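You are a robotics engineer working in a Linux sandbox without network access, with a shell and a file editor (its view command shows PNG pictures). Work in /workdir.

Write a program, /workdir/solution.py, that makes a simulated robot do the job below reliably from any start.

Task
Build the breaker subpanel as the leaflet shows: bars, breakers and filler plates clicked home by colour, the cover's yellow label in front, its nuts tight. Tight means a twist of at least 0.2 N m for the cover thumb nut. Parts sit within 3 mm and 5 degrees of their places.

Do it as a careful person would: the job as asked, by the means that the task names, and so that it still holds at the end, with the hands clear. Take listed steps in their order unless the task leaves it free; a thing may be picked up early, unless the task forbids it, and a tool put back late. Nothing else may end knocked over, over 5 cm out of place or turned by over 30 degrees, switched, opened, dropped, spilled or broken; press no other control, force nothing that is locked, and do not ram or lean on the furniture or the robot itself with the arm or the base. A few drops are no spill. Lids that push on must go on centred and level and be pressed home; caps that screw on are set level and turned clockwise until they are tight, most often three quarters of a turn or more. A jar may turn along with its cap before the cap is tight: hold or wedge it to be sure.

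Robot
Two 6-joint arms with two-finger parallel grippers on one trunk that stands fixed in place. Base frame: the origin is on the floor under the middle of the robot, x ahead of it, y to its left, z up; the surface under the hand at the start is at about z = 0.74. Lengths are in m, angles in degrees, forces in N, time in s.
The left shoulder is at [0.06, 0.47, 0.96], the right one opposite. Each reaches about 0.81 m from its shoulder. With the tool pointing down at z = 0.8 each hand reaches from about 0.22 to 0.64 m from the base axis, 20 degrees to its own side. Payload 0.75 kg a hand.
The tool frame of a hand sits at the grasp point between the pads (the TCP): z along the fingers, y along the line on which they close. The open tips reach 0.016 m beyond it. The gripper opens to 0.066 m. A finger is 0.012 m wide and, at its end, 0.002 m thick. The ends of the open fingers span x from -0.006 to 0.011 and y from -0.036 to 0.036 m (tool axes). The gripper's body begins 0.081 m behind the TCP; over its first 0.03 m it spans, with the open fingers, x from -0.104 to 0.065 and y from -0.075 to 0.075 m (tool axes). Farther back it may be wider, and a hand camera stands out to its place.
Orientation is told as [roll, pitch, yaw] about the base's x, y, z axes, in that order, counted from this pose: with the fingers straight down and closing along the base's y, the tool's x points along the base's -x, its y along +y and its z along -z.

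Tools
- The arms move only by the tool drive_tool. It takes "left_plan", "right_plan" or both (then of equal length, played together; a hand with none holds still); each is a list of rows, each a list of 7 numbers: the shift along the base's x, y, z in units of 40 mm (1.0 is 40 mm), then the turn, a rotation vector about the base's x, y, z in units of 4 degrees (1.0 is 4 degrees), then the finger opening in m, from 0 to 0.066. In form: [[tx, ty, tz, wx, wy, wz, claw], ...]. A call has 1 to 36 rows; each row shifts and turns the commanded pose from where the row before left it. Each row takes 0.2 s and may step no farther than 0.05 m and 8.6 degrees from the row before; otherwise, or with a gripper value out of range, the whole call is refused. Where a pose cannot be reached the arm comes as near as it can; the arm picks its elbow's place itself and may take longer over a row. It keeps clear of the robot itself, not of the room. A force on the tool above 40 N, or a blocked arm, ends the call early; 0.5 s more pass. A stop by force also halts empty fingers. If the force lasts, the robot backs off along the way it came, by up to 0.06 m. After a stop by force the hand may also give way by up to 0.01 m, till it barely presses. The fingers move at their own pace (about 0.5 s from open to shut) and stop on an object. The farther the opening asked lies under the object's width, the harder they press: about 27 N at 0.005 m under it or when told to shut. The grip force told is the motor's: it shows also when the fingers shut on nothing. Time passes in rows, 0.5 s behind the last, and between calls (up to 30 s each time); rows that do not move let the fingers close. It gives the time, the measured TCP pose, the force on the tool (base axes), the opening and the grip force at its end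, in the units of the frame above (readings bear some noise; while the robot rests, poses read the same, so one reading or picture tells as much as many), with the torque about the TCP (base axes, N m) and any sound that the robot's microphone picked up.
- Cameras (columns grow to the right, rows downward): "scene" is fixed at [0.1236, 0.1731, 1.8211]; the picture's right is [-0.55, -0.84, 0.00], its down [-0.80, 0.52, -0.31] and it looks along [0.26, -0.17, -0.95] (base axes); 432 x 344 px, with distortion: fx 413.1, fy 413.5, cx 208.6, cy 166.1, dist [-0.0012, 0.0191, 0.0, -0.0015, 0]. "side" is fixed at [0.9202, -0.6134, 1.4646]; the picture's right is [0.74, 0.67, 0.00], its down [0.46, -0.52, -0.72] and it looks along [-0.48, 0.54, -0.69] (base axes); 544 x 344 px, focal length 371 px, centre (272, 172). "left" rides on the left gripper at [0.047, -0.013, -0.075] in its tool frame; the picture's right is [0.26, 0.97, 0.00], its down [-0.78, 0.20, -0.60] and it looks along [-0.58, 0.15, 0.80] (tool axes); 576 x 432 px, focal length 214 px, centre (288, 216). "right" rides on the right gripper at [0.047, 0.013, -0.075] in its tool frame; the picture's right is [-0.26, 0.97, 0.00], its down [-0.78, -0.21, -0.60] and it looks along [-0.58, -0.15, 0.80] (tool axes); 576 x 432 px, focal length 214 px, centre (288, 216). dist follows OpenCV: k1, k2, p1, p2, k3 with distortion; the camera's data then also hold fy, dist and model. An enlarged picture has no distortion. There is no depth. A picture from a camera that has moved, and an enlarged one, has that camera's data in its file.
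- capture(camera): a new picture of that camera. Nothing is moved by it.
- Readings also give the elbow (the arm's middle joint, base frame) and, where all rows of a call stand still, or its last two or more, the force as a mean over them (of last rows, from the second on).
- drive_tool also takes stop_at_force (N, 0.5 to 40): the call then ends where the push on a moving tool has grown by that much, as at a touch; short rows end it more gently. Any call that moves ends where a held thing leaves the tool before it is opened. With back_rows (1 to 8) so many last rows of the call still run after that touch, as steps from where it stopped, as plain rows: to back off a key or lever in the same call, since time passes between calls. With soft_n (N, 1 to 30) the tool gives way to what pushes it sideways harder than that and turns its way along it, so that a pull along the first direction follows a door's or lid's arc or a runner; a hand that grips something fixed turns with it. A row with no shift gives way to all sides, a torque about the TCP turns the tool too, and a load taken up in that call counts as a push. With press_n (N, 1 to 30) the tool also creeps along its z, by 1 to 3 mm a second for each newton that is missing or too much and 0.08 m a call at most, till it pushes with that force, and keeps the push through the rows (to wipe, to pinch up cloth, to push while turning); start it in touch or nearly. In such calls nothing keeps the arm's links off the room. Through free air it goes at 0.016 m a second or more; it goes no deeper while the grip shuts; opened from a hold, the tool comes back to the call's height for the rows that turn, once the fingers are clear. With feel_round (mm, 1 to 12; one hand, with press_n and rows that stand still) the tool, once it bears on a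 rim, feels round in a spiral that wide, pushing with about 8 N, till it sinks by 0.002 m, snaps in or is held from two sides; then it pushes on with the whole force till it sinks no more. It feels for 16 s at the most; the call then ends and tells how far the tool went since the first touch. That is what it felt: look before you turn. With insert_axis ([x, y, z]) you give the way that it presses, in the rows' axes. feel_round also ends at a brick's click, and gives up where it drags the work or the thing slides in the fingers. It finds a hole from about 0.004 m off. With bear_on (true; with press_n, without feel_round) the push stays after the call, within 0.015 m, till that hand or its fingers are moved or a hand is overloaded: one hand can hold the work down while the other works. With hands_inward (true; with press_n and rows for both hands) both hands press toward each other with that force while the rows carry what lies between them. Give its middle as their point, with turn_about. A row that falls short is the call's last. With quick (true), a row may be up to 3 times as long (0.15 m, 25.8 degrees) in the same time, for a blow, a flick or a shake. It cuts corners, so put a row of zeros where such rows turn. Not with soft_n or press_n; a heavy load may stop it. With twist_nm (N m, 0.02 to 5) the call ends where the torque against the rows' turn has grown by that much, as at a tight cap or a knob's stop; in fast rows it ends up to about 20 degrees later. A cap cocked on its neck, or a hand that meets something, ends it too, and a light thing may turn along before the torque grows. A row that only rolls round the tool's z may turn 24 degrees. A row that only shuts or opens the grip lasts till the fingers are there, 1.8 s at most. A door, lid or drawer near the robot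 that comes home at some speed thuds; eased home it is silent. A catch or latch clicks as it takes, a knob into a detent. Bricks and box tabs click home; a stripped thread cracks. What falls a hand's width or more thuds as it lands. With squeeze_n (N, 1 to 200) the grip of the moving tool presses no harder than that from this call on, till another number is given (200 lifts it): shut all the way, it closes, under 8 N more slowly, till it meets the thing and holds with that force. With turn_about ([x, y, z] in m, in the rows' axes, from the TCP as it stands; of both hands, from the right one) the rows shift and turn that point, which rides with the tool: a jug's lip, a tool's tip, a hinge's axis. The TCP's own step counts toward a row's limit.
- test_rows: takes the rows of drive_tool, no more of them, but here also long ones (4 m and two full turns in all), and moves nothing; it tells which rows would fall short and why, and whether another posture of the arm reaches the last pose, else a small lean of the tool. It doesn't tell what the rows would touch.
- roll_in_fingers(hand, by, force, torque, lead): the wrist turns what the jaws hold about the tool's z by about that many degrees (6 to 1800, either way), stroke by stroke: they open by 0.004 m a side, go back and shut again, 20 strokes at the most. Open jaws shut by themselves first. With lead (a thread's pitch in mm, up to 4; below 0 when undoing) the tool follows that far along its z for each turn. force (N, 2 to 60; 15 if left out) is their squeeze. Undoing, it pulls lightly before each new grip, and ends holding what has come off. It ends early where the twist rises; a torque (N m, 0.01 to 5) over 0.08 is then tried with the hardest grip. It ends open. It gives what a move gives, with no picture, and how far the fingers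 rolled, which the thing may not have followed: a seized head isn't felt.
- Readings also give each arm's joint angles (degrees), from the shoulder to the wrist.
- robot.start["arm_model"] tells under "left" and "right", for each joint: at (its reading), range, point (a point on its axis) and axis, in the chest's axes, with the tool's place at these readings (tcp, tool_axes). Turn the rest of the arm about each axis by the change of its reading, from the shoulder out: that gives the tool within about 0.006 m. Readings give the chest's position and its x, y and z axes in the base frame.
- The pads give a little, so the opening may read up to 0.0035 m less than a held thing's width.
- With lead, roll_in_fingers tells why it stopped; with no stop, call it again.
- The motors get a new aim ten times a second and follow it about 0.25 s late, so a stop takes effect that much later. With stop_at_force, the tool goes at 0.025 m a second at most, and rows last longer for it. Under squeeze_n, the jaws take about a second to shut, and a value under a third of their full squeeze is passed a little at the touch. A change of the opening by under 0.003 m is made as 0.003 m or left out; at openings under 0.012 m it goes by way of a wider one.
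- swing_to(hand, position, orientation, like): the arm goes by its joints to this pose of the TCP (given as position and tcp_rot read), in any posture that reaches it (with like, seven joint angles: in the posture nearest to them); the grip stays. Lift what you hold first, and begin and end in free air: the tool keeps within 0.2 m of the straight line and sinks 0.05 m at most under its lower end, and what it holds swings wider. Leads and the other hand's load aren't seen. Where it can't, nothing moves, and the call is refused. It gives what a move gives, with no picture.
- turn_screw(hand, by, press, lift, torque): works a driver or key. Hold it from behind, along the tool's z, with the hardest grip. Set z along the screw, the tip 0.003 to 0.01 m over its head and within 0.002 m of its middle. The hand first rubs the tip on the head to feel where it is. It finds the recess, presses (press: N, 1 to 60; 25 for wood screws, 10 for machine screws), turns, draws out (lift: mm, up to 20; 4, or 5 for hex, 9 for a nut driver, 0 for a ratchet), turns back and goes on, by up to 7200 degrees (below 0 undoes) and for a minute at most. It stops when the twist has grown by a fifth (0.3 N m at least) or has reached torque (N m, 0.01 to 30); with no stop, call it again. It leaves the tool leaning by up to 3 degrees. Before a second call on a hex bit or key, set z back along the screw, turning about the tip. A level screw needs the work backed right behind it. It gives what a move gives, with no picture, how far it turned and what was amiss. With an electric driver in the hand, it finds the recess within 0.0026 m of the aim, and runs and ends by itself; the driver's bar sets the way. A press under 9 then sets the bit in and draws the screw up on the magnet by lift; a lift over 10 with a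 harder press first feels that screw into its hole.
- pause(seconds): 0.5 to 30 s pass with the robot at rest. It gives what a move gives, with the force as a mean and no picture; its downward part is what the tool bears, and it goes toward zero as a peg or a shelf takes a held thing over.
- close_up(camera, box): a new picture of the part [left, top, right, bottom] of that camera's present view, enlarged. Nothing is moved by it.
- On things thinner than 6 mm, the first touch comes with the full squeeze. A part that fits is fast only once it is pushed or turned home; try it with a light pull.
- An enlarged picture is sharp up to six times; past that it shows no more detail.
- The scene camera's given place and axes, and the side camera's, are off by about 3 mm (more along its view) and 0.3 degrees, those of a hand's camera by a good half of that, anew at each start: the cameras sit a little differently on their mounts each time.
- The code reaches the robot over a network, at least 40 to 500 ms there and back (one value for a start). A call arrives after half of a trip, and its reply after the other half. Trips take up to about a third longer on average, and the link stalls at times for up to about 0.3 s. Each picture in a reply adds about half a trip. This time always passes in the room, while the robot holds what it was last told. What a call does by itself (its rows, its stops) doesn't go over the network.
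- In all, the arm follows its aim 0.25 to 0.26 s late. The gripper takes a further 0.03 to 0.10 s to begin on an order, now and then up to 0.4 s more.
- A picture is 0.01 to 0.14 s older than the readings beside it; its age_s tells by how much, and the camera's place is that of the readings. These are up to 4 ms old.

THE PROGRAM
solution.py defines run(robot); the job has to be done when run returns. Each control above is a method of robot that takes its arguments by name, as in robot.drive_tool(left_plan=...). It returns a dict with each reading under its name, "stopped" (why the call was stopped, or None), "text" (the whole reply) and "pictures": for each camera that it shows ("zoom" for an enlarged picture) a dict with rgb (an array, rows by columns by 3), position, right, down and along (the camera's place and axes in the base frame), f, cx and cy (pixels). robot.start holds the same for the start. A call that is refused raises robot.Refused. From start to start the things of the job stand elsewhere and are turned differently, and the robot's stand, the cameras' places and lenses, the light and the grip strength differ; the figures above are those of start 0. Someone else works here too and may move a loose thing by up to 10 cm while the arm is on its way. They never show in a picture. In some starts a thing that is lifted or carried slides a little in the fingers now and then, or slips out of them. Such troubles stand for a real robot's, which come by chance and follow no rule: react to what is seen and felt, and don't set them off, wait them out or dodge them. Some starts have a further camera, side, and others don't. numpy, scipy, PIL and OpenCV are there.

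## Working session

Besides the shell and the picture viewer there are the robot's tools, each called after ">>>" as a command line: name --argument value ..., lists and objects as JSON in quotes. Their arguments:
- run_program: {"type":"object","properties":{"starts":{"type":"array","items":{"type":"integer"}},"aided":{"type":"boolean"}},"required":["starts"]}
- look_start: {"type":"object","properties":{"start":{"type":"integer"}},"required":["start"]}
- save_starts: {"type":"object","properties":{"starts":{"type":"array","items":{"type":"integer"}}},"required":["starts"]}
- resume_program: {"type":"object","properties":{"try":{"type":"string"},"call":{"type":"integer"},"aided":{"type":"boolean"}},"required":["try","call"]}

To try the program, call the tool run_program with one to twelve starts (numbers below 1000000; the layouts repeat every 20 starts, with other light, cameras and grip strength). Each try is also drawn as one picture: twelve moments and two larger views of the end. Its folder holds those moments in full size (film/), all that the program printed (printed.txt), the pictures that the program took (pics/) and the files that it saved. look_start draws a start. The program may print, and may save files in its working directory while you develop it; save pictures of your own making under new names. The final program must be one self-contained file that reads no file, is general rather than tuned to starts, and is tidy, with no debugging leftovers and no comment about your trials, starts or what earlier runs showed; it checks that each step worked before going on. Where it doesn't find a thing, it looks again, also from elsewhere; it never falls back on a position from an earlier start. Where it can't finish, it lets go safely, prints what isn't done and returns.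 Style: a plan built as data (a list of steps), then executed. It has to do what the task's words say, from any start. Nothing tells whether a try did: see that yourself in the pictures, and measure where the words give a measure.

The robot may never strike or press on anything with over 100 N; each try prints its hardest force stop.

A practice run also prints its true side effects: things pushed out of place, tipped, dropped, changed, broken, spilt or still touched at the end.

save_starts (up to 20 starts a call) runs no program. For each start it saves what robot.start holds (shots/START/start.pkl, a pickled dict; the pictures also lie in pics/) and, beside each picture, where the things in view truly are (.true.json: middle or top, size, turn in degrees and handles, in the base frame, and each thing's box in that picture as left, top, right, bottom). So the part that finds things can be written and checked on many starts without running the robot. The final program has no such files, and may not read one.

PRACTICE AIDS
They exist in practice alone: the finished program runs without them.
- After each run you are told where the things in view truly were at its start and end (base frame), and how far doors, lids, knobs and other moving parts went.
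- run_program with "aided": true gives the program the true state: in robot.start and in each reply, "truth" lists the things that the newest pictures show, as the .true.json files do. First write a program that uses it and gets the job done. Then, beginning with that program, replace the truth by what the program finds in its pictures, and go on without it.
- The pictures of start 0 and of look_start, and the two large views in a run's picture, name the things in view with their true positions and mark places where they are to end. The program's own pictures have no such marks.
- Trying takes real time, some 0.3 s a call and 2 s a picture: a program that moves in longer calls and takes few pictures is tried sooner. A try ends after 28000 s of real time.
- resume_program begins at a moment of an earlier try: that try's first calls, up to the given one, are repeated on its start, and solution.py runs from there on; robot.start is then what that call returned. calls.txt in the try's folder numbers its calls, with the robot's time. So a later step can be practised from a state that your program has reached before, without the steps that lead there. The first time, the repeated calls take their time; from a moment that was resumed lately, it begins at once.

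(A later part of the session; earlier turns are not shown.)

View /workdir/v/scenes_a.png

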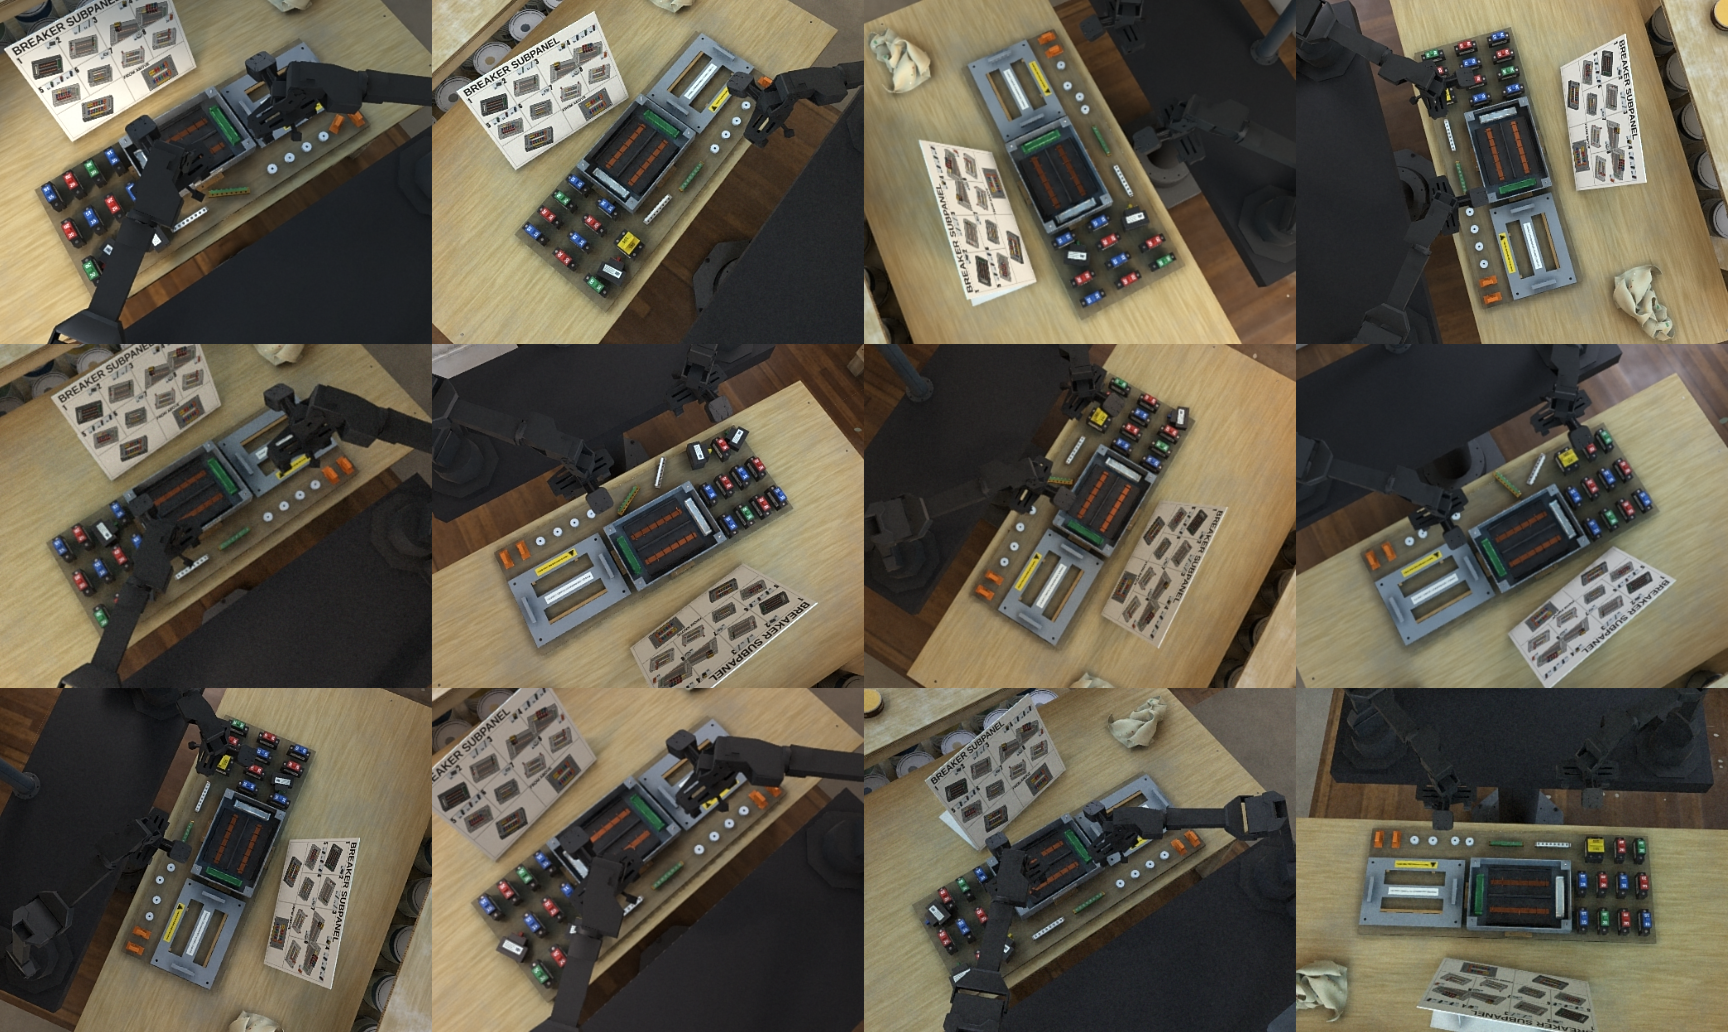

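```bash
cd /workdir; cat > survey.py <<'E'
import json,glob,pickle
for s in range(20):
    th={}
    for f in glob.glob(f'shots/{s}/pics/*.true.json'):
        for t in json.load(open(f))['things']:
            th[(t['name'],tuple(t['centre']))]=t
    d=pickle.load(open(f'shots/{s}/start.pkl','rb'))
    c=[t for t in th.values() if t['name']=='panel cover'][0]
    ox,oy=c['centre'][0]-0.485,c['centre'][1]+0.315
    print('---',s,'side' in d['pictures'],'off %.2f %.2f'%(ox,oy),c['yaw'],len(th),d['pictures']['scene']['position'],d['pictures']['scene']['f'],d['pictures']['scene']['rgb'].shape)
    for k in sorted(th):
        t=th[k]
        if t['tilt'] or t['yaw'] not in (0,-90): print('     ',t['name'],'%.3f %.3f %.3f'%(t['centre'][0]-ox,t['centre'][1]-oy,t['centre'][2]),t['yaw'],t['tilt'])
E
python3 survey.py
```

```text
--- 0 True off 0.00 0.00 -90.0 16 [0.1236 0.1731 1.8211] 413.1 (344, 432, 3)
      ground bar 0.326 -0.021 0.758 27.0 90
      main breaker 0.328 0.214 0.778 38.0 90
      twenty amp breaker 0.345 0.318 0.764 35.0 90
--- 1 True off 0.10 0.00 -90.0 16 [0.2878 0.3517 1.9715] 430.2 (344, 432, 3)
      neutral bar 0.337 0.100 0.758 27.0 90
      twenty amp breaker 0.329 0.308 0.764 19.0 90
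--- 2 True off 0.05 0.05 -90.0 16 [0.6739 0.4216 2.1448] 472.2 (344, 432, 3)
      cover thumb nut 0.313 -0.201 0.759 -59.0 0
      main breaker 0.349 0.217 0.778 13.0 90
      thirty amp breaker 0.542 0.238 0.764 33.0 90
--- 3 True off 0.05 0.00 -90.0 16 [ 0.4894 -0.1421  2.2222] 442.9 (344, 432, 3)
--- 4 True off 0.00 -0.05 -90.0 16 [0.1664 0.0989 1.8397] 389.6 (344, 432, 3)
      main breaker 0.348 0.248 0.778 34.0 90
      thirty amp breaker 0.542 0.245 0.764 19.0 90
--- 5 True off 0.05 -0.05 -90.0 16 [ 0.7036 -0.2167  1.8516] 360.8 (344, 432, 3)
      ground bar 0.335 -0.031 0.758 29.0 90
      main breaker 0.320 0.241 0.778 38.0 90
      neutral bar 0.304 0.104 0.758 145.0 90
      thirty amp breaker 0.318 0.379 0.764 78.0 90
--- 6 True off 0.00 0.00 -90.0 16 [ 0.5569 -0.295   2.2166] 455.3 (344, 432, 3)
      cover thumb nut 0.300 -0.208 0.759 -99.0 0
      cover thumb nut 0.303 -0.142 0.759 -8.0 0
      fifteen amp breaker 0.556 0.381 0.764 75.0 90
      ground bar 0.317 -0.016 0.758 85.0 90
--- 7 True off 0.05 0.05 -90.0 16 [ 0.6844 -0.1011  2.2047] 472.2 (344, 432, 3)
      cover thumb nut 0.303 -0.207 0.759 53.0 0
      ground bar 0.306 0.032 0.758 -177.0 90
      neutral bar 0.309 0.137 0.758 57.0 90
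--- 8 True off 0.00 0.10 -90.0 16 [ 0.4831 -0.1197  2.2147] 439.0 (344, 432, 3)
      cover thumb nut 0.300 -0.207 0.759 139.0 0
      thirty amp breaker 0.548 0.249 0.764 38.0 90
--- 9 True off 0.00 -0.05 -90.0 16 [0.196  0.114  1.8607] 411.5 (344, 432, 3)
      main breaker 0.357 0.224 0.778 13.0 90
      twenty amp breaker 0.442 0.381 0.764 33.0 90
--- 10 True off 0.00 0.05 -90.0 16 [-0.0224  0.3036  2.1306] 472.2 (344, 432, 3)
      fifteen amp breaker 0.538 0.365 0.764 35.0 90
      main breaker 0.346 0.239 0.778 13.0 90
      thirty amp breaker 0.344 0.378 0.764 47.0 90
--- 11 True off 0.05 0.00 -90.0 16 [ 0.9221 -0.0259  2.1369] 472.2 (344, 432, 3)
      cover thumb nut 0.315 -0.201 0.759 10.0 0
--- 12 True off 0.00 0.00 -90.0 16 [0.0872 0.2396 1.8252] 416.7 (344, 432, 3)
      cover thumb nut 0.297 -0.208 0.759 -81.0 0
      fifteen amp breaker 0.549 0.375 0.764 63.0 90
      ground bar 0.318 -0.009 0.758 63.0 90
--- 13 True off 0.05 0.00 -90.0 16 [ 0.6935 -0.0138  2.2032] 472.2 (344, 432, 3)
      fifteen amp breaker 0.552 0.197 0.764 71.0 90
      neutral bar 0.318 0.119 0.758 161.0 90
--- 14 True off 0.00 -0.05 -90.0 16 [ 0.5771 -0.0898  1.8512] 383.0 (344, 432, 3)
      main breaker 0.332 0.239 0.778 13.0 90
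      twenty amp breaker 0.556 0.303 0.764 33.0 90
--- 15 True off 0.05 0.10 -90.0 16 [ 0.2363 -0.2383  1.8199] 323.5 (344, 432, 3)
      neutral bar 0.304 0.142 0.758 -170.0 90
--- 16 True off 0.00 0.00 -90.0 16 [0.0695 0.2079 2.1684] 472.2 (344, 432, 3)
      cover thumb nut 0.301 -0.144 0.759 142.0 0
--- 17 True off 0.00 -0.05 -90.0 16 [ 0.64   -0.1641  2.2166] 472.2 (344, 432, 3)
      cover thumb nut 0.304 -0.212 0.759 19.0 0
      twenty amp breaker 0.445 0.363 0.764 19.0 90
--- 18 True off 0.00 -0.05 -90.0 16 [ 0.5503 -0.0857  1.8682] 386.8 (344, 432, 3)
      cover thumb nut 0.334 -0.164 0.759 -3.0 0
      fifteen amp breaker 0.568 0.357 0.764 23.0 90
      main breaker 0.323 0.243 0.778 14.0 90
      neutral bar 0.324 0.132 0.758 27.0 90
      twenty amp breaker 0.348 0.321 0.786 -72.0 0
--- 19 True off 0.10 0.00 -90.0 16 [ 0.3134 -0.3379  1.8204] 329.6 (344, 432, 3)
      cover thumb nut 0.300 -0.138 0.759 -129.0 0
      fifteen amp breaker 0.427 0.204 0.764 98.0 90
      main breaker 0.313 0.215 0.778 25.0 90
      neutral bar 0.303 0.110 0.758 40.0 90
```

View /workdir/v/scenes_b.png

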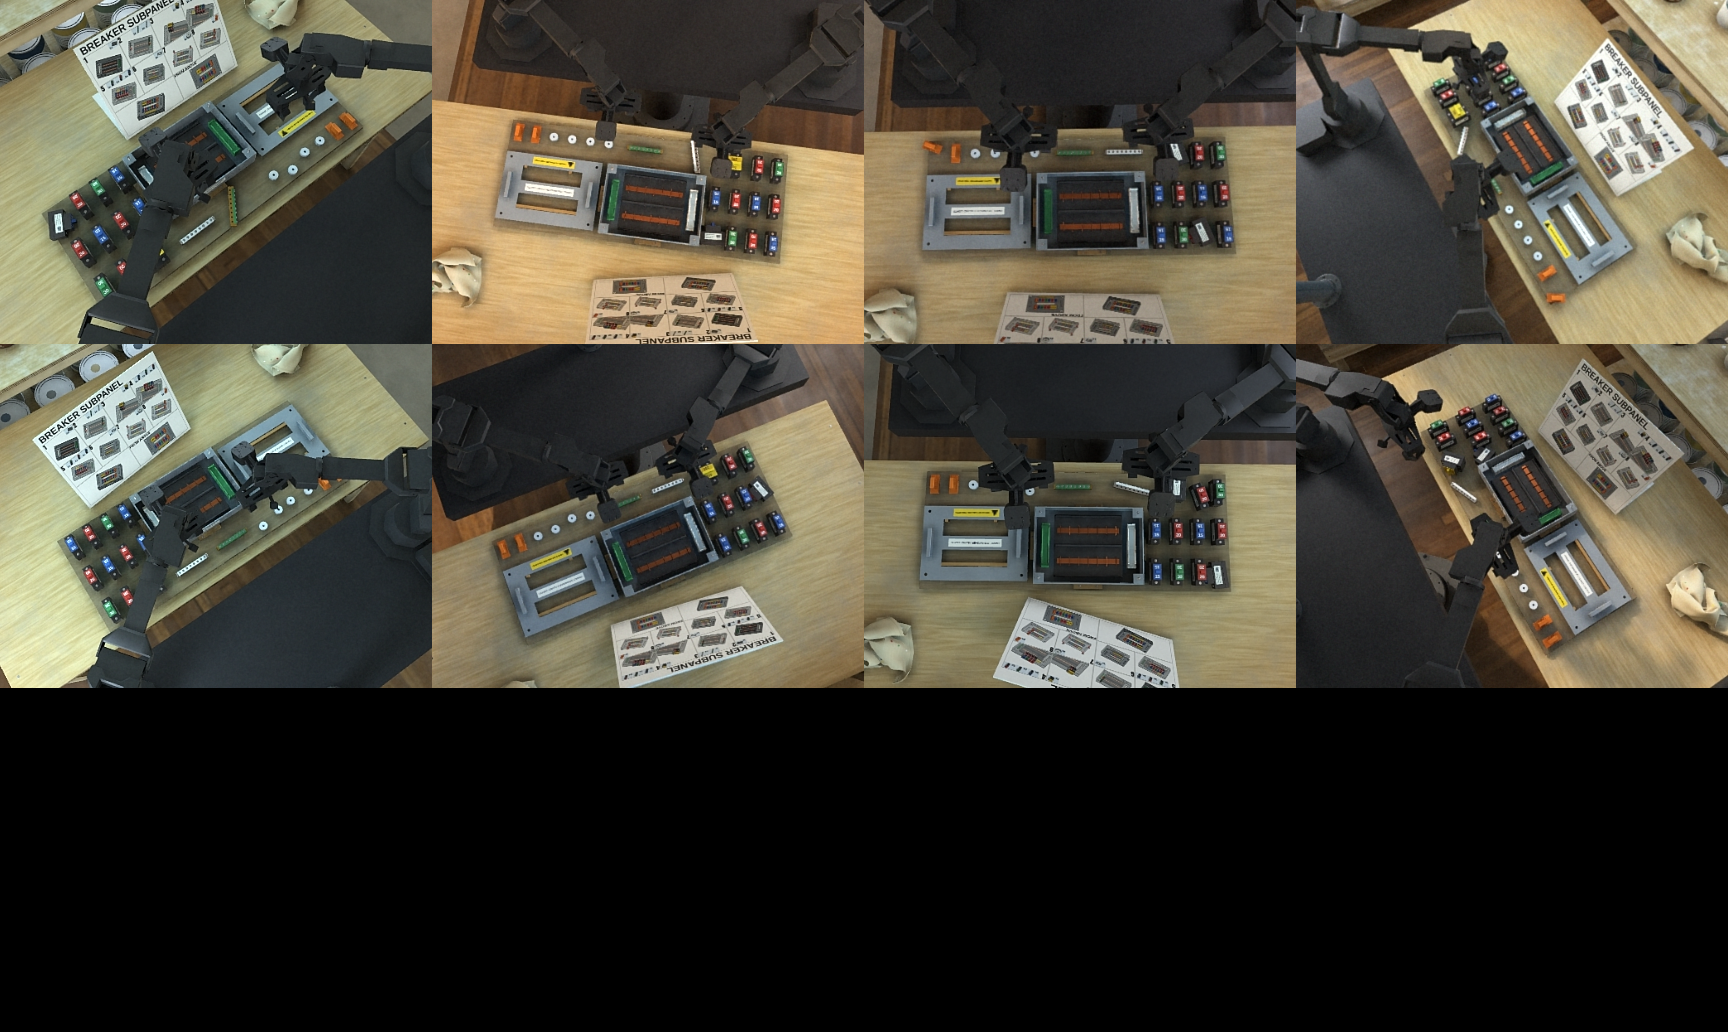

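```bash
cd /workdir; cat > solution.py <<'E'
import numpy as np
from PIL import Image
def run(robot):
    print(robot.start.get('truth'))
    print([a for a in dir(robot) if not a.startswith('_')])
    for i,(cam,box) in enumerate([('scene',[0,0,200,170]),('scene',[10,50,90,120]),('scene',[70,20,160,100]),('scene',[30,90,120,170]),('scene',[90,60,190,140]),
        ('scene',[130,100,260,230]),('scene',[70,160,220,310]),('scene',[200,20,350,170])]):
        r=robot.close_up(camera=cam,box=box)
        p=r['pictures']['zoom']
        print(cam,box,{k:(v if k!='rgb' else v.shape) for k,v in p.items()}, r['clock'] if 'clock' in r else None)
    print(r['text'])
    print(r.keys())
E
```

```text
(no output)
```

>>> run_program --starts '[1]' --aided true

```text
start 1: the program ran to its end; ended at 2 s after 8 calls; force stops 0; side effects: none; picture: runs/003_start1/film.png
truly, at the start (base frame, m): panel cover middle [0.585, -0.315, 0.773], turned -90.0 degrees; twenty amp breaker middle [0.548, 0.25, 0.786], turned -90.0 degrees; twenty amp breaker middle [0.66, 0.31, 0.786], turned -90.0 degrees; thirty amp breaker middle [0.436, 0.37, 0.786], turned -90.0 degrees; fifteen amp breaker middle [0.66, 0.19, 0.786], turned -90.0 degrees; fifteen amp breaker middle [0.66, 0.37, 0.786], turned -90.0 degrees; twenty amp breaker middle [0.429, 0.308, 0.764], turned 19.0 degrees; fifteen amp breaker middle [0.548, 0.31, 0.786], turned -90.0 degrees; thirty amp breaker middle [0.66, 0.25, 0.786], turned -90.0 degrees; twenty amp breaker middle [0.548, 0.37, 0.786], turned -90.0 degrees; fifteen amp breaker middle [0.548, 0.19, 0.786], turned -90.0 degrees; main breaker middle [0.436, 0.232, 0.786], turned -90.0 degrees; neutral bar middle [0.437, 0.1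, 0.758], turned 27.0 degrees; ground bar middle [0.42, -0.04, 0.76], turned 0.0 degrees; cover thumb nut middle [0.417, -0.155, 0.759], turned -90.0 degrees; cover thumb nut middle [0.417, -0.213, 0.759], turned -90.0 degrees
truly, at the end (base frame, m): panel cover middle [0.585, -0.315, 0.773], turned -90.0 degrees; twenty amp breaker middle [0.548, 0.25, 0.786], turned -90.0 degrees; twenty amp breaker middle [0.66, 0.31, 0.786], turned -90.0 degrees; thirty amp breaker middle [0.436, 0.37, 0.786], turned -90.0 degrees; fifteen amp breaker middle [0.66, 0.19, 0.786], turned -90.0 degrees; fifteen amp breaker middle [0.66, 0.37, 0.786], turned -90.0 degrees; twenty amp breaker middle [0.429, 0.308, 0.764], turned 19.0 degrees; fifteen amp breaker middle [0.548, 0.31, 0.786], turned -90.0 degrees; thirty amp breaker middle [0.66, 0.25, 0.786], turned -90.0 degrees; twenty amp breaker middle [0.548, 0.37, 0.786], turned -90.0 degrees; fifteen amp breaker middle [0.548, 0.19, 0.786], turned -90.0 degrees; main breaker middle [0.436, 0.232, 0.786], turned -90.0 degrees; neutral bar middle [0.437, 0.1, 0.758], turned 27.0 degrees; ground bar middle [0.42, -0.04, 0.76], turned 0.0 degrees; cover thumb nut middle [0.417, -0.155, 0.759], turned -90.0 degrees; cover thumb nut middle [0.417, -0.213, 0.759], turned -90.0 degrees
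'tilt': 0, 'foot_top_z': [0.752, 0.766]}]
['Refused', 'start']
scene [0, 0, 200, 170] {'position': array([0.2878, 0.3517, 1.9715]), 'right': array([-0.7808, -0.6247,  0.    ]), 'down': array([-0.5882,  0.7352, -0.337 ]), 'along': array([ 0.2105, -0.2631, -0.9415]), 'f': 869.4, 'cx': 434.7, 'cy': 335.1, 'age_s': 0.087, 'rgb': (343, 432, 3)} None
scene [10, 50, 90, 120] {'position': array([0.2878, 0.3517, 1.9715]), 'right': array([-0.7808, -0.6247,  0.    ]), 'down': array([-0.5882,  0.7352, -0.337 ]), 'along': array([ 0.2105, -0.2631, -0.9415]), 'f': 2110.1, 'cx': 991.9, 'cy': 568.2, 'age_s': 0.061, 'rgb': (343, 432, 3)} None
scene [70, 20, 160, 100] {'position': array([0.2878, 0.3517, 1.9715]), 'right': array([-0.7808, -0.6247,  0.    ]), 'down': array([-0.5882,  0.7352, -0.337 ]), 'along': array([ 0.2105, -0.2631, -0.9415]), 'f': 1845.8, 'cx': 616.8, 'cy': 626.0, 'age_s': 0.082, 'rgb': (343, 432, 3)} None
scene [30, 90, 120, 170] {'position': array([0.2878, 0.3517, 1.9715]), 'right': array([-0.7808, -0.6247,  0.    ]), 'down': array([-0.5882,  0.7352, -0.337 ]), 'along': array([ 0.2105, -0.2631, -0.9415]), 'f': 1847.8, 'cx': 788.6, 'cy': 326.3, 'age_s': 0.066, 'rgb': (343, 432, 3)} None
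scene [90, 60, 190, 140] {'position': array([0.2878, 0.3517, 1.9715]), 'right': array([-0.7808, -0.6247,  0.    ]), 'down': array([-0.5882,  0.7352, -0.337 ]), 'along': array([ 0.2105, -0.2631, -0.9415]), 'f': 1845.8, 'cx': 509.8, 'cy': 454.8, 'age_s': 0.04, 'rgb': (343, 432, 3)} None
scene [130, 100, 260, 230] {'position': array([0.2878, 0.3517, 1.9715]), 'right': array([-0.7808, -0.6247,  0.    ]), 'down': array([-0.5882,  0.7352, -0.337 ]), 'along': array([ 0.2105, -0.2631, -0.9415]), 'f': 1135.7, 'cx': 251.6, 'cy': 174.3, 'age_s': 0.08, 'rgb': (343, 432, 3)} None
scene [70, 160, 220, 310] {'position': array([0.2878, 0.3517, 1.9715]), 'right': array([-0.7808, -0.6247,  0.    ]), 'down': array([-0.5882,  0.7352, -0.337 ]), 'along': array([ 0.2105, -0.2631, -0.9415]), 'f': 984.6, 'cx': 361.1, 'cy': 14.0, 'age_s': 0.074, 'rgb': (343, 432, 3)} None
scene [200, 20, 350, 170] {'position': array([0.2878, 0.3517, 1.9715]), 'right': array([-0.7808, -0.6247,  0.    ]), 'down': array([-0.5882,  0.7352, -0.337 ]), 'along': array([ 0.2105, -0.2631, -0.9415]), 'f': 984.6, 'cx': 63.7, 'cy': 334.1, 'age_s': 0.095, 'rgb': (343, 432, 3)} None
2.29 times; it has an f, cx and cy of its own
dict_keys(['stopped', 'text', '2.29 times; it has an f, cx and cy of its own', 'truth', 'pictures'])
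```

```bash
cd /workdir; ls runs/003_start1 runs/003_start1/pics; cat runs/003_start1/calls.txt; head -c 1500 runs/003_start1/printed.txt; cat > mont.py <<'E'
import sys
from PIL import Image
out=sys.argv[1]; cols=int(sys.argv[2]); sc=float(sys.argv[3]); fs=sys.argv[4:]
ims=[Image.open(f).convert('RGB') for f in fs]
ims=[i.resize((int(i.width*sc),int(i.height*sc)),Image.LANCZOS) for i in ims]
w=max(i.width for i in ims);h=max(i.height for i in ims)
W=Image.new('RGB',(w*cols,h*((len(ims)+cols-1)//cols)))
for k,i in enumerate(ims): W.paste(i,(w*(k%cols),h*(k//cols)))
W.save(out)
E
python3 mont.py v/m.png 4 1 runs/003_start1/pics/*zoom*.png
```

```text
runs/003_start1:
calls.txt
film
film.png
pics
printed.txt
solution.py

runs/003_start1/pics:
000_left.json
000_left.png
000_right.json
000_right.png
000_scene.json
000_scene.png
000_side.json
000_side.png
001_zoom.json
001_zoom.png
002_zoom.json
002_zoom.png
003_zoom.json
003_zoom.png
004_zoom.json
004_zoom.png
005_zoom.json
005_zoom.png
006_zoom.json
006_zoom.png
007_zoom.json
007_zoom.png
008_zoom.json
008_zoom.png
1 0.1 s close_up
2 0.3 s close_up
3 0.6 s close_up
4 0.8 s close_up
5 1.1 s close_up
6 1.3 s close_up
7 1.6 s close_up
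8 1.8 s close_up
[{'name': 'panel cover', 'centre': [0.585, -0.315, 0.773], 'size': [0.3, 0.21, 0.019], 'yaw': -90.0, 'tilt': 0, 'foot_top_z': [0.764, 0.783]}, {'name': 'twenty amp breaker', 'centre': [0.548, 0.25, 0.786], 'size': [0.025, 0.074, 0.069], 'yaw': -90.0, 'tilt': 0, 'foot_top_z': [0.752, 0.821]}, {'name': 'twenty amp breaker', 'centre': [0.66, 0.31, 0.786], 'size': [0.025, 0.074, 0.069], 'yaw': -90.0, 'tilt': 0, 'foot_top_z': [0.752, 0.821]}, {'name': 'thirty amp breaker', 'centre': [0.436, 0.37, 0.786], 'size': [0.025, 0.074, 0.069], 'yaw': -90.0, 'tilt': 0, 'foot_top_z': [0.752, 0.821]}, {'name': 'fifteen amp breaker', 'centre': [0.66, 0.19, 0.786], 'size': [0.025, 0.074, 0.069], 'yaw': -90.0, 'tilt': 0, 'foot_top_z': [0.752, 0.821]}, {'name': 'fifteen amp breaker', 'centre': [0.66, 0.37, 0.786], 'size': [0.025, 0.074, 0.069], 'yaw': -90.0, 'tilt': 0, 'foot_top_z': [0.752, 0.821]}, {'name': 'twenty amp breaker', 'centre': [0.429, 0.308, 0.764], 'size': [0.025, 0.074, 0.069], 'yaw': 19.0, 'tilt': 90, 'foot_top_z': [0.752, 0.777]}, {'name': 'fifteen amp breaker', 'centre': [0.548, 0.31, 0.786], 'size': [0.025, 0.074, 0.069], 'yaw': -90.0, 'tilt': 0, 'foot_top_z': [0.752, 0.821]}, {'name': 'thirty amp breaker', 'centre': [0.66, 0.25, 0.786], 'size': [0.025, 0.074, 0.069], 'yaw': -90.0, 'tilt': 0, 'foot_top_z': [0.752, 0.821]}, {'name': 'twenty amp breaker', 'centre': [0.548, 0.37, 0.786], 'size': [0.025, 0.074, 0.069], 'yaw': -90.0, 'tilt': 0, 'foot_top_z': [0.752, 0.821]}, {'name'
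```

View /workdir/v/m.png

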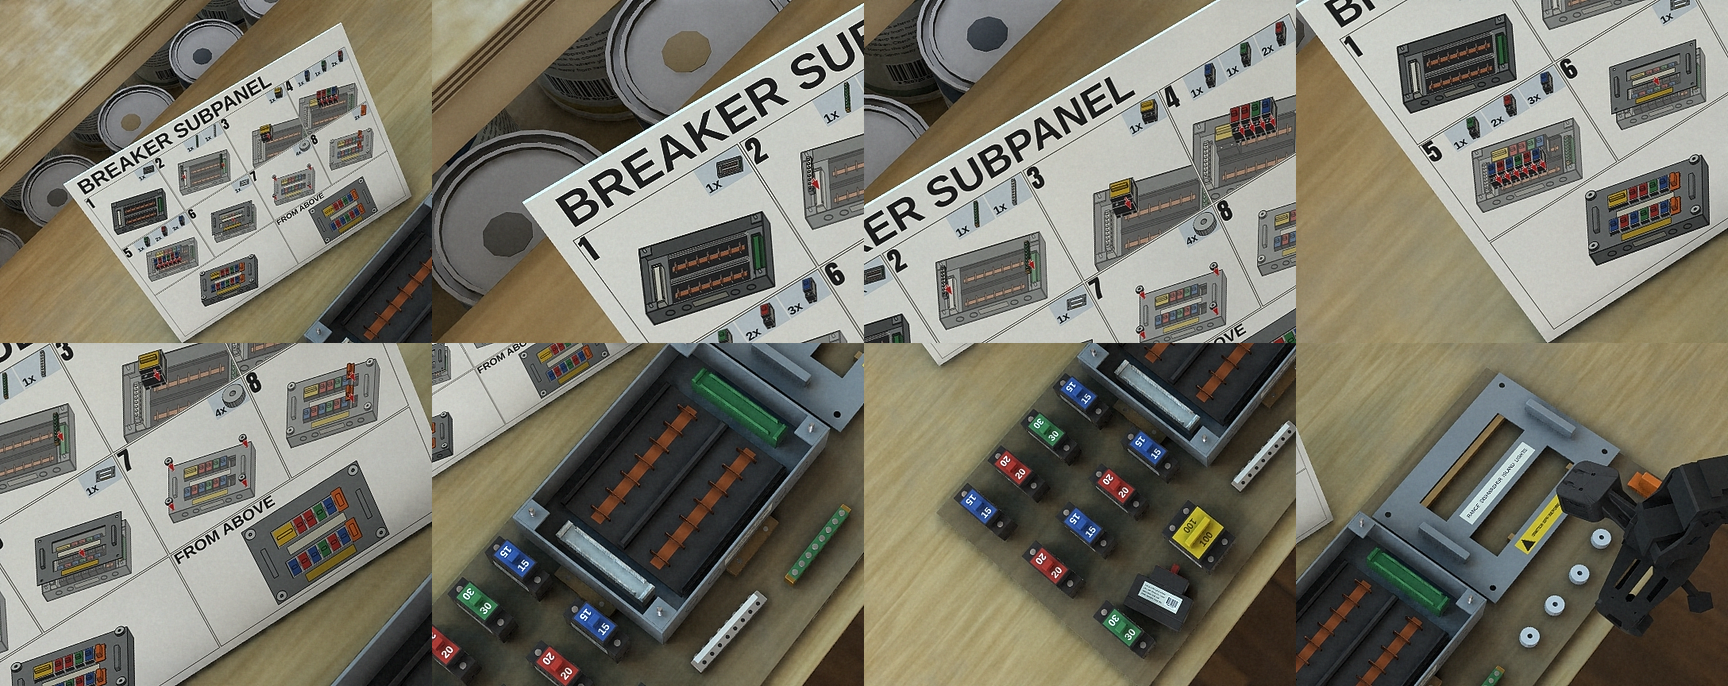

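```bash
cd /workdir; cat > lib0.py <<'E'
import numpy as np, pickle, os, sys, time
from scipy.spatial.transform import Rotation as Rot
R0=np.diag([-1.,1,-1])
def rpy2R(r): return Rot.from_euler('xyz',r,degrees=True).as_matrix()@R0
def R2rpy(R): return Rot.from_matrix(R@R0).as_euler('xyz',degrees=True)
class Arm:
    def __init__(s,robot,hand):
        s.r=robot;s.h=hand;s.last=robot.start;s.w=0.066
        s.p,s.R=s.pose()
    def pose(s):
        return np.array(s.last[s.h+'_position']),rpy2R(s.last[s.h+'_tcp_rot'])
    def show(s,tag=''):
        L=s.last;h=s.h
        print(tag,L['clock'],L[h+'_position'],L[h+'_tcp_rot'],'F',L[h+'_contact_force'],'T',L[h+'_wrist_torque'],'w',L[h+'_gripper_width'],L[h+'_grip_force'],L[h+'_joint angles'],L['stopped'],list(L.get('pictures',{})))
    def rows(s,dp,dr,n=None,w=None,tail=0):
        if w is not None: s.w=w
        if n is None: n=max(1,int(np.ceil(max(np.linalg.norm(dp)/0.03,np.linalg.norm(dr)/7))))
        return [list(np.array(dp)/n/0.04)+list(np.array(dr)/n/4)+[s.w]]*n+[[0]*6+[s.w]]*tail
    def rel(s,dp,dr=(0,0,0),n=None,w=None,tail=0,**kw):
        s.last=s.r.drive_tool(**{s.h+'_plan':s.rows(dp,dr,n,w,tail)},**kw)
        return s.last
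    def go(s,p,rpy,**kw):
        p0,Rm=s.pose()
        R=rpy2R(rpy) if np.ndim(rpy)==1 else rpy
        return s.rel(np.array(p)-p0,Rot.from_matrix(R@Rm.T).as_rotvec(degrees=True),**kw)
E
cat lib0.py > solution.py; cat >> solution.py <<'E'
def run(robot):
    print(os.getcwd(),os.path.exists('/workdir/lib0.py'),os.cpu_count(),sys.version)
    a=Arm(robot,'left')
    a.show('start')
    t=time.time()
    a.rel([0.05,-0.1,0]);a.show('rel');print(a.last['text']);print(time.time()-t)
    for i in range(3):
        a.rel([0,0,0]);a.show('zero')
    for i in range(6):
        a.rel([0.001,0,0]);a.show('+1mm x')
    for i in range(6):
        a.rel([-0.001,0,0]);a.show('-1mm x')
    for i in range(6):
        a.rel([0,0,-0.001]);a.show('-1mm z')
    for i in range(6):
        a.rel([0,0,0.001]);a.show('+1mm z')
    for i in range(6):
        a.rel([0,0.001,0]);a.show('+1mm y')
    for i in range(6):
        a.rel([0,-0.001,0]);a.show('-1mm y')
    print(time.time()-t)
    for i in range(3):
        a.go([0.56,0.1,1.0],[0,0,0]);a.show('go')
    r=robot.capture(camera='left');print(r['text'])
    print(time.time()-t)
E
```

```text
(no output)
```

>>> run_program --starts '[1]'

```text
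start 1: the program ran to its end; ended at 42 s after 44 calls; force stops 0; side effects: none; picture: runs/004_start1/film.png
truly, at the start (base frame, m): panel cover middle [0.585, -0.315, 0.773], turned -90.0 degrees; twenty amp breaker middle [0.548, 0.25, 0.786], turned -90.0 degrees; twenty amp breaker middle [0.66, 0.31, 0.786], turned -90.0 degrees; thirty amp breaker middle [0.436, 0.37, 0.786], turned -90.0 degrees; fifteen amp breaker middle [0.66, 0.19, 0.786], turned -90.0 degrees; fifteen amp breaker middle [0.66, 0.37, 0.786], turned -90.0 degrees; twenty amp breaker middle [0.429, 0.308, 0.764], turned 19.0 degrees; fifteen amp breaker middle [0.548, 0.31, 0.786], turned -90.0 degrees; thirty amp breaker middle [0.66, 0.25, 0.786], turned -90.0 degrees; twenty amp breaker middle [0.548, 0.37, 0.786], turned -90.0 degrees; fifteen amp breaker middle [0.548, 0.19, 0.786], turned -90.0 degrees; main breaker middle [0.436, 0.232, 0.786], turned -90.0 degrees; neutral bar middle [0.437, 0.1, 0.758], turned 27.0 degrees; ground bar middle [0.42, -0.04, 0.76], turned 0.0 degrees; cover thumb nut middle [0.417, -0.155, 0.759], turned -90.0 degrees; cover thumb nut middle [0.417, -0.213, 0.759], turned -90.0 degrees
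truly, at the end (base frame, m): panel cover middle [0.585, -0.315, 0.773], turned -90.0 degrees; twenty amp breaker middle [0.548, 0.25, 0.786], turned -90.0 degrees; twenty amp breaker middle [0.66, 0.31, 0.786], turned -90.0 degrees; thirty amp breaker middle [0.436, 0.37, 0.786], turned -90.0 degrees; fifteen amp breaker middle [0.66, 0.19, 0.786], turned -90.0 degrees; fifteen amp breaker middle [0.66, 0.37, 0.786], turned -90.0 degrees; twenty amp breaker middle [0.429, 0.308, 0.764], turned 19.0 degrees; fifteen amp breaker middle [0.548, 0.31, 0.786], turned -90.0 degrees; thirty amp breaker middle [0.66, 0.25, 0.786], turned -90.0 degrees; twenty amp breaker middle [0.548, 0.37, 0.786], turned -90.0 degrees; fifteen amp breaker middle [0.548, 0.19, 0.786], turned -90.0 degrees; main breaker middle [0.436, 0.232, 0.786], turned -90.0 degrees; neutral bar middle [0.437, 0.1, 0.758], turned 27.0 degrees; ground bar middle [0.42, -0.04, 0.76], turned 0.0 degrees; cover thumb nut middle [0.417, -0.155, 0.759], turned -90.0 degrees; cover thumb nut middle [0.417, -0.213, 0.759], turned -90.0 degrees
08, -0.2, 0.01] w 0.0661 0.1 [-24.3, -0.3, 0.0, 93.7, 0.0, 89.1, -24.1] None []
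+1mm y 26.2 [0.3782, 0.6142, 1.0439] [-1.0, 2.2, 0.1] F [-0.7, -0.5, -3.8] T [0.1, -0.16, -0.02] w 0.0661 0.0 [-24.4, -0.3, 0.0, 93.5, 0.0, 89.2, -24.3] None []
+1mm y 27.1 [0.378, 0.6153, 1.0446] [-0.9, 2.1, 0.1] F [-1.3, -1.6, -4.5] T [0.13, -0.18, 0.0] w 0.0661 0.1 [-24.5, -0.3, 0.0, 93.3, 0.0, 89.3, -24.4] None []
+1mm y 28.0 [0.3776, 0.6158, 1.0456] [-0.9, 2.1, 0.1] F [-1.3, 0.0, -3.0] T [0.05, -0.14, 0.0] w 0.0661 0.0 [-24.7, -0.3, 0.0, 93.2, 0.0, 89.4, -24.6] None []
+1mm y 28.9 [0.3775, 0.6173, 1.0462] [-0.9, 2.0, 0.2] F [-1.8, -1.7, -3.2] T [0.04, -0.05, -0.02] w 0.0661 0.1 [-24.9, -0.3, 0.0, 93.1, 0.0, 89.4, -24.8] None []
+1mm y 29.7 [0.3776, 0.6174, 1.0464] [-0.9, 1.9, 0.2] F [-2.9, -2.2, -3.0] T [0.04, -0.02, 0.02] w 0.0661 0.0 [-24.9, -0.3, 0.0, 93.1, 0.0, 89.4, -24.8] None []
+1mm y 30.6 [0.3769, 0.6192, 1.0465] [-0.9, 1.9, 0.2] F [-2.2, -2.0, -2.9] T [0.03, 0.01, 0.01] w 0.0661 0.1 [-25.2, -0.3, 0.0, 93.0, 0.0, 89.4, -25.1] None []
-1mm y 31.5 [0.377, 0.6192, 1.0466] [-0.9, 1.9, 0.2] F [-2.5, -0.9, -2.5] T [0.03, 0.01, -0.02] w 0.0661 0.2 [-25.2, -0.3, 0.0, 93.0, 0.0, 89.4, -25.1] None []
-1mm y 32.4 [0.3771, 0.6192, 1.0467] [-0.9, 1.9, 0.2] F [1.8, 2.2, 0.0] T [-0.08, 0.21, -0.03] w 0.0661 0.1 [-25.2, -0.3, 0.0, 93.0, 0.0, 89.4, -25.1] None []
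-1mm y 33.2 [0.3771, 0.6192, 1.0468] [-0.8, 1.8, 0.2] F [0.7, 0.3, 0.3] T [-0.07, 0.12, -0.01] w 0.0661 0.1 [-25.2, -0.3, 0.0, 93.0, 0.0, 89.4, -25.0] None []
-1mm y 34.1 [0.3777, 0.6179, 1.0468] [-0.8, 1.8, 0.2] F [2.3, 1.3, 0.9] T [-0.09, 0.18, -0.07] w 0.0661 0.1 [-25.0, -0.3, 0.0, 93.0, 0.0, 89.4, -24.8] None []
-1mm y 34.9 [0.3784, 0.6166, 1.0467] [-0.8, 1.8, 0.2] F [2.6, 0.9, 0.8] T [-0.06, 0.18, -0.01] w 0.0661 0.0 [-24.7, -0.3, 0.0, 93.0, 0.0, 89.4, -24.6] None []
-1mm y 35.8 [0.3785, 0.6164, 1.0467] [-0.8, 1.8, 0.2] F [3.7, 1.5, 0.5] T [-0.05, 0.16, -0.02] w 0.0661 0.0 [-24.7, -0.3, 0.0, 93.0, 0.0, 89.4, -24.5] None []
21.54595637321472
go 40.0 [0.5303, 0.1826, 1.0044] [0.9, 0.5, 0.0] F [-1.3, 1.4, 0.7] T [-0.04, 0.08, -0.01] w 0.0661 0.0 [31.6, 54.0, 0.0, 13.2, -0.5, 113.7, 31.4] None []
go 40.9 [0.5312, 0.182, 1.0044] [0.8, 0.3, 0.1] F [1.2, 0.3, 0.0] T [0.09, 0.21, -0.03] w 0.0661 0.0 [31.6, 54.6, 0.0, 12.0, -0.6, 114.0, 31.5] None []
go 41.7 [0.5304, 0.1812, 1.0029] [0.9, 0.4, 0.1] F [1.1, 1.1, -0.2] T [0.08, 0.27, -0.03] w 0.0661 0.1 [31.7, 54.8, 0.0, 11.9, -0.6, 114.1, 31.6] None []
taken
25.47369694709778
```

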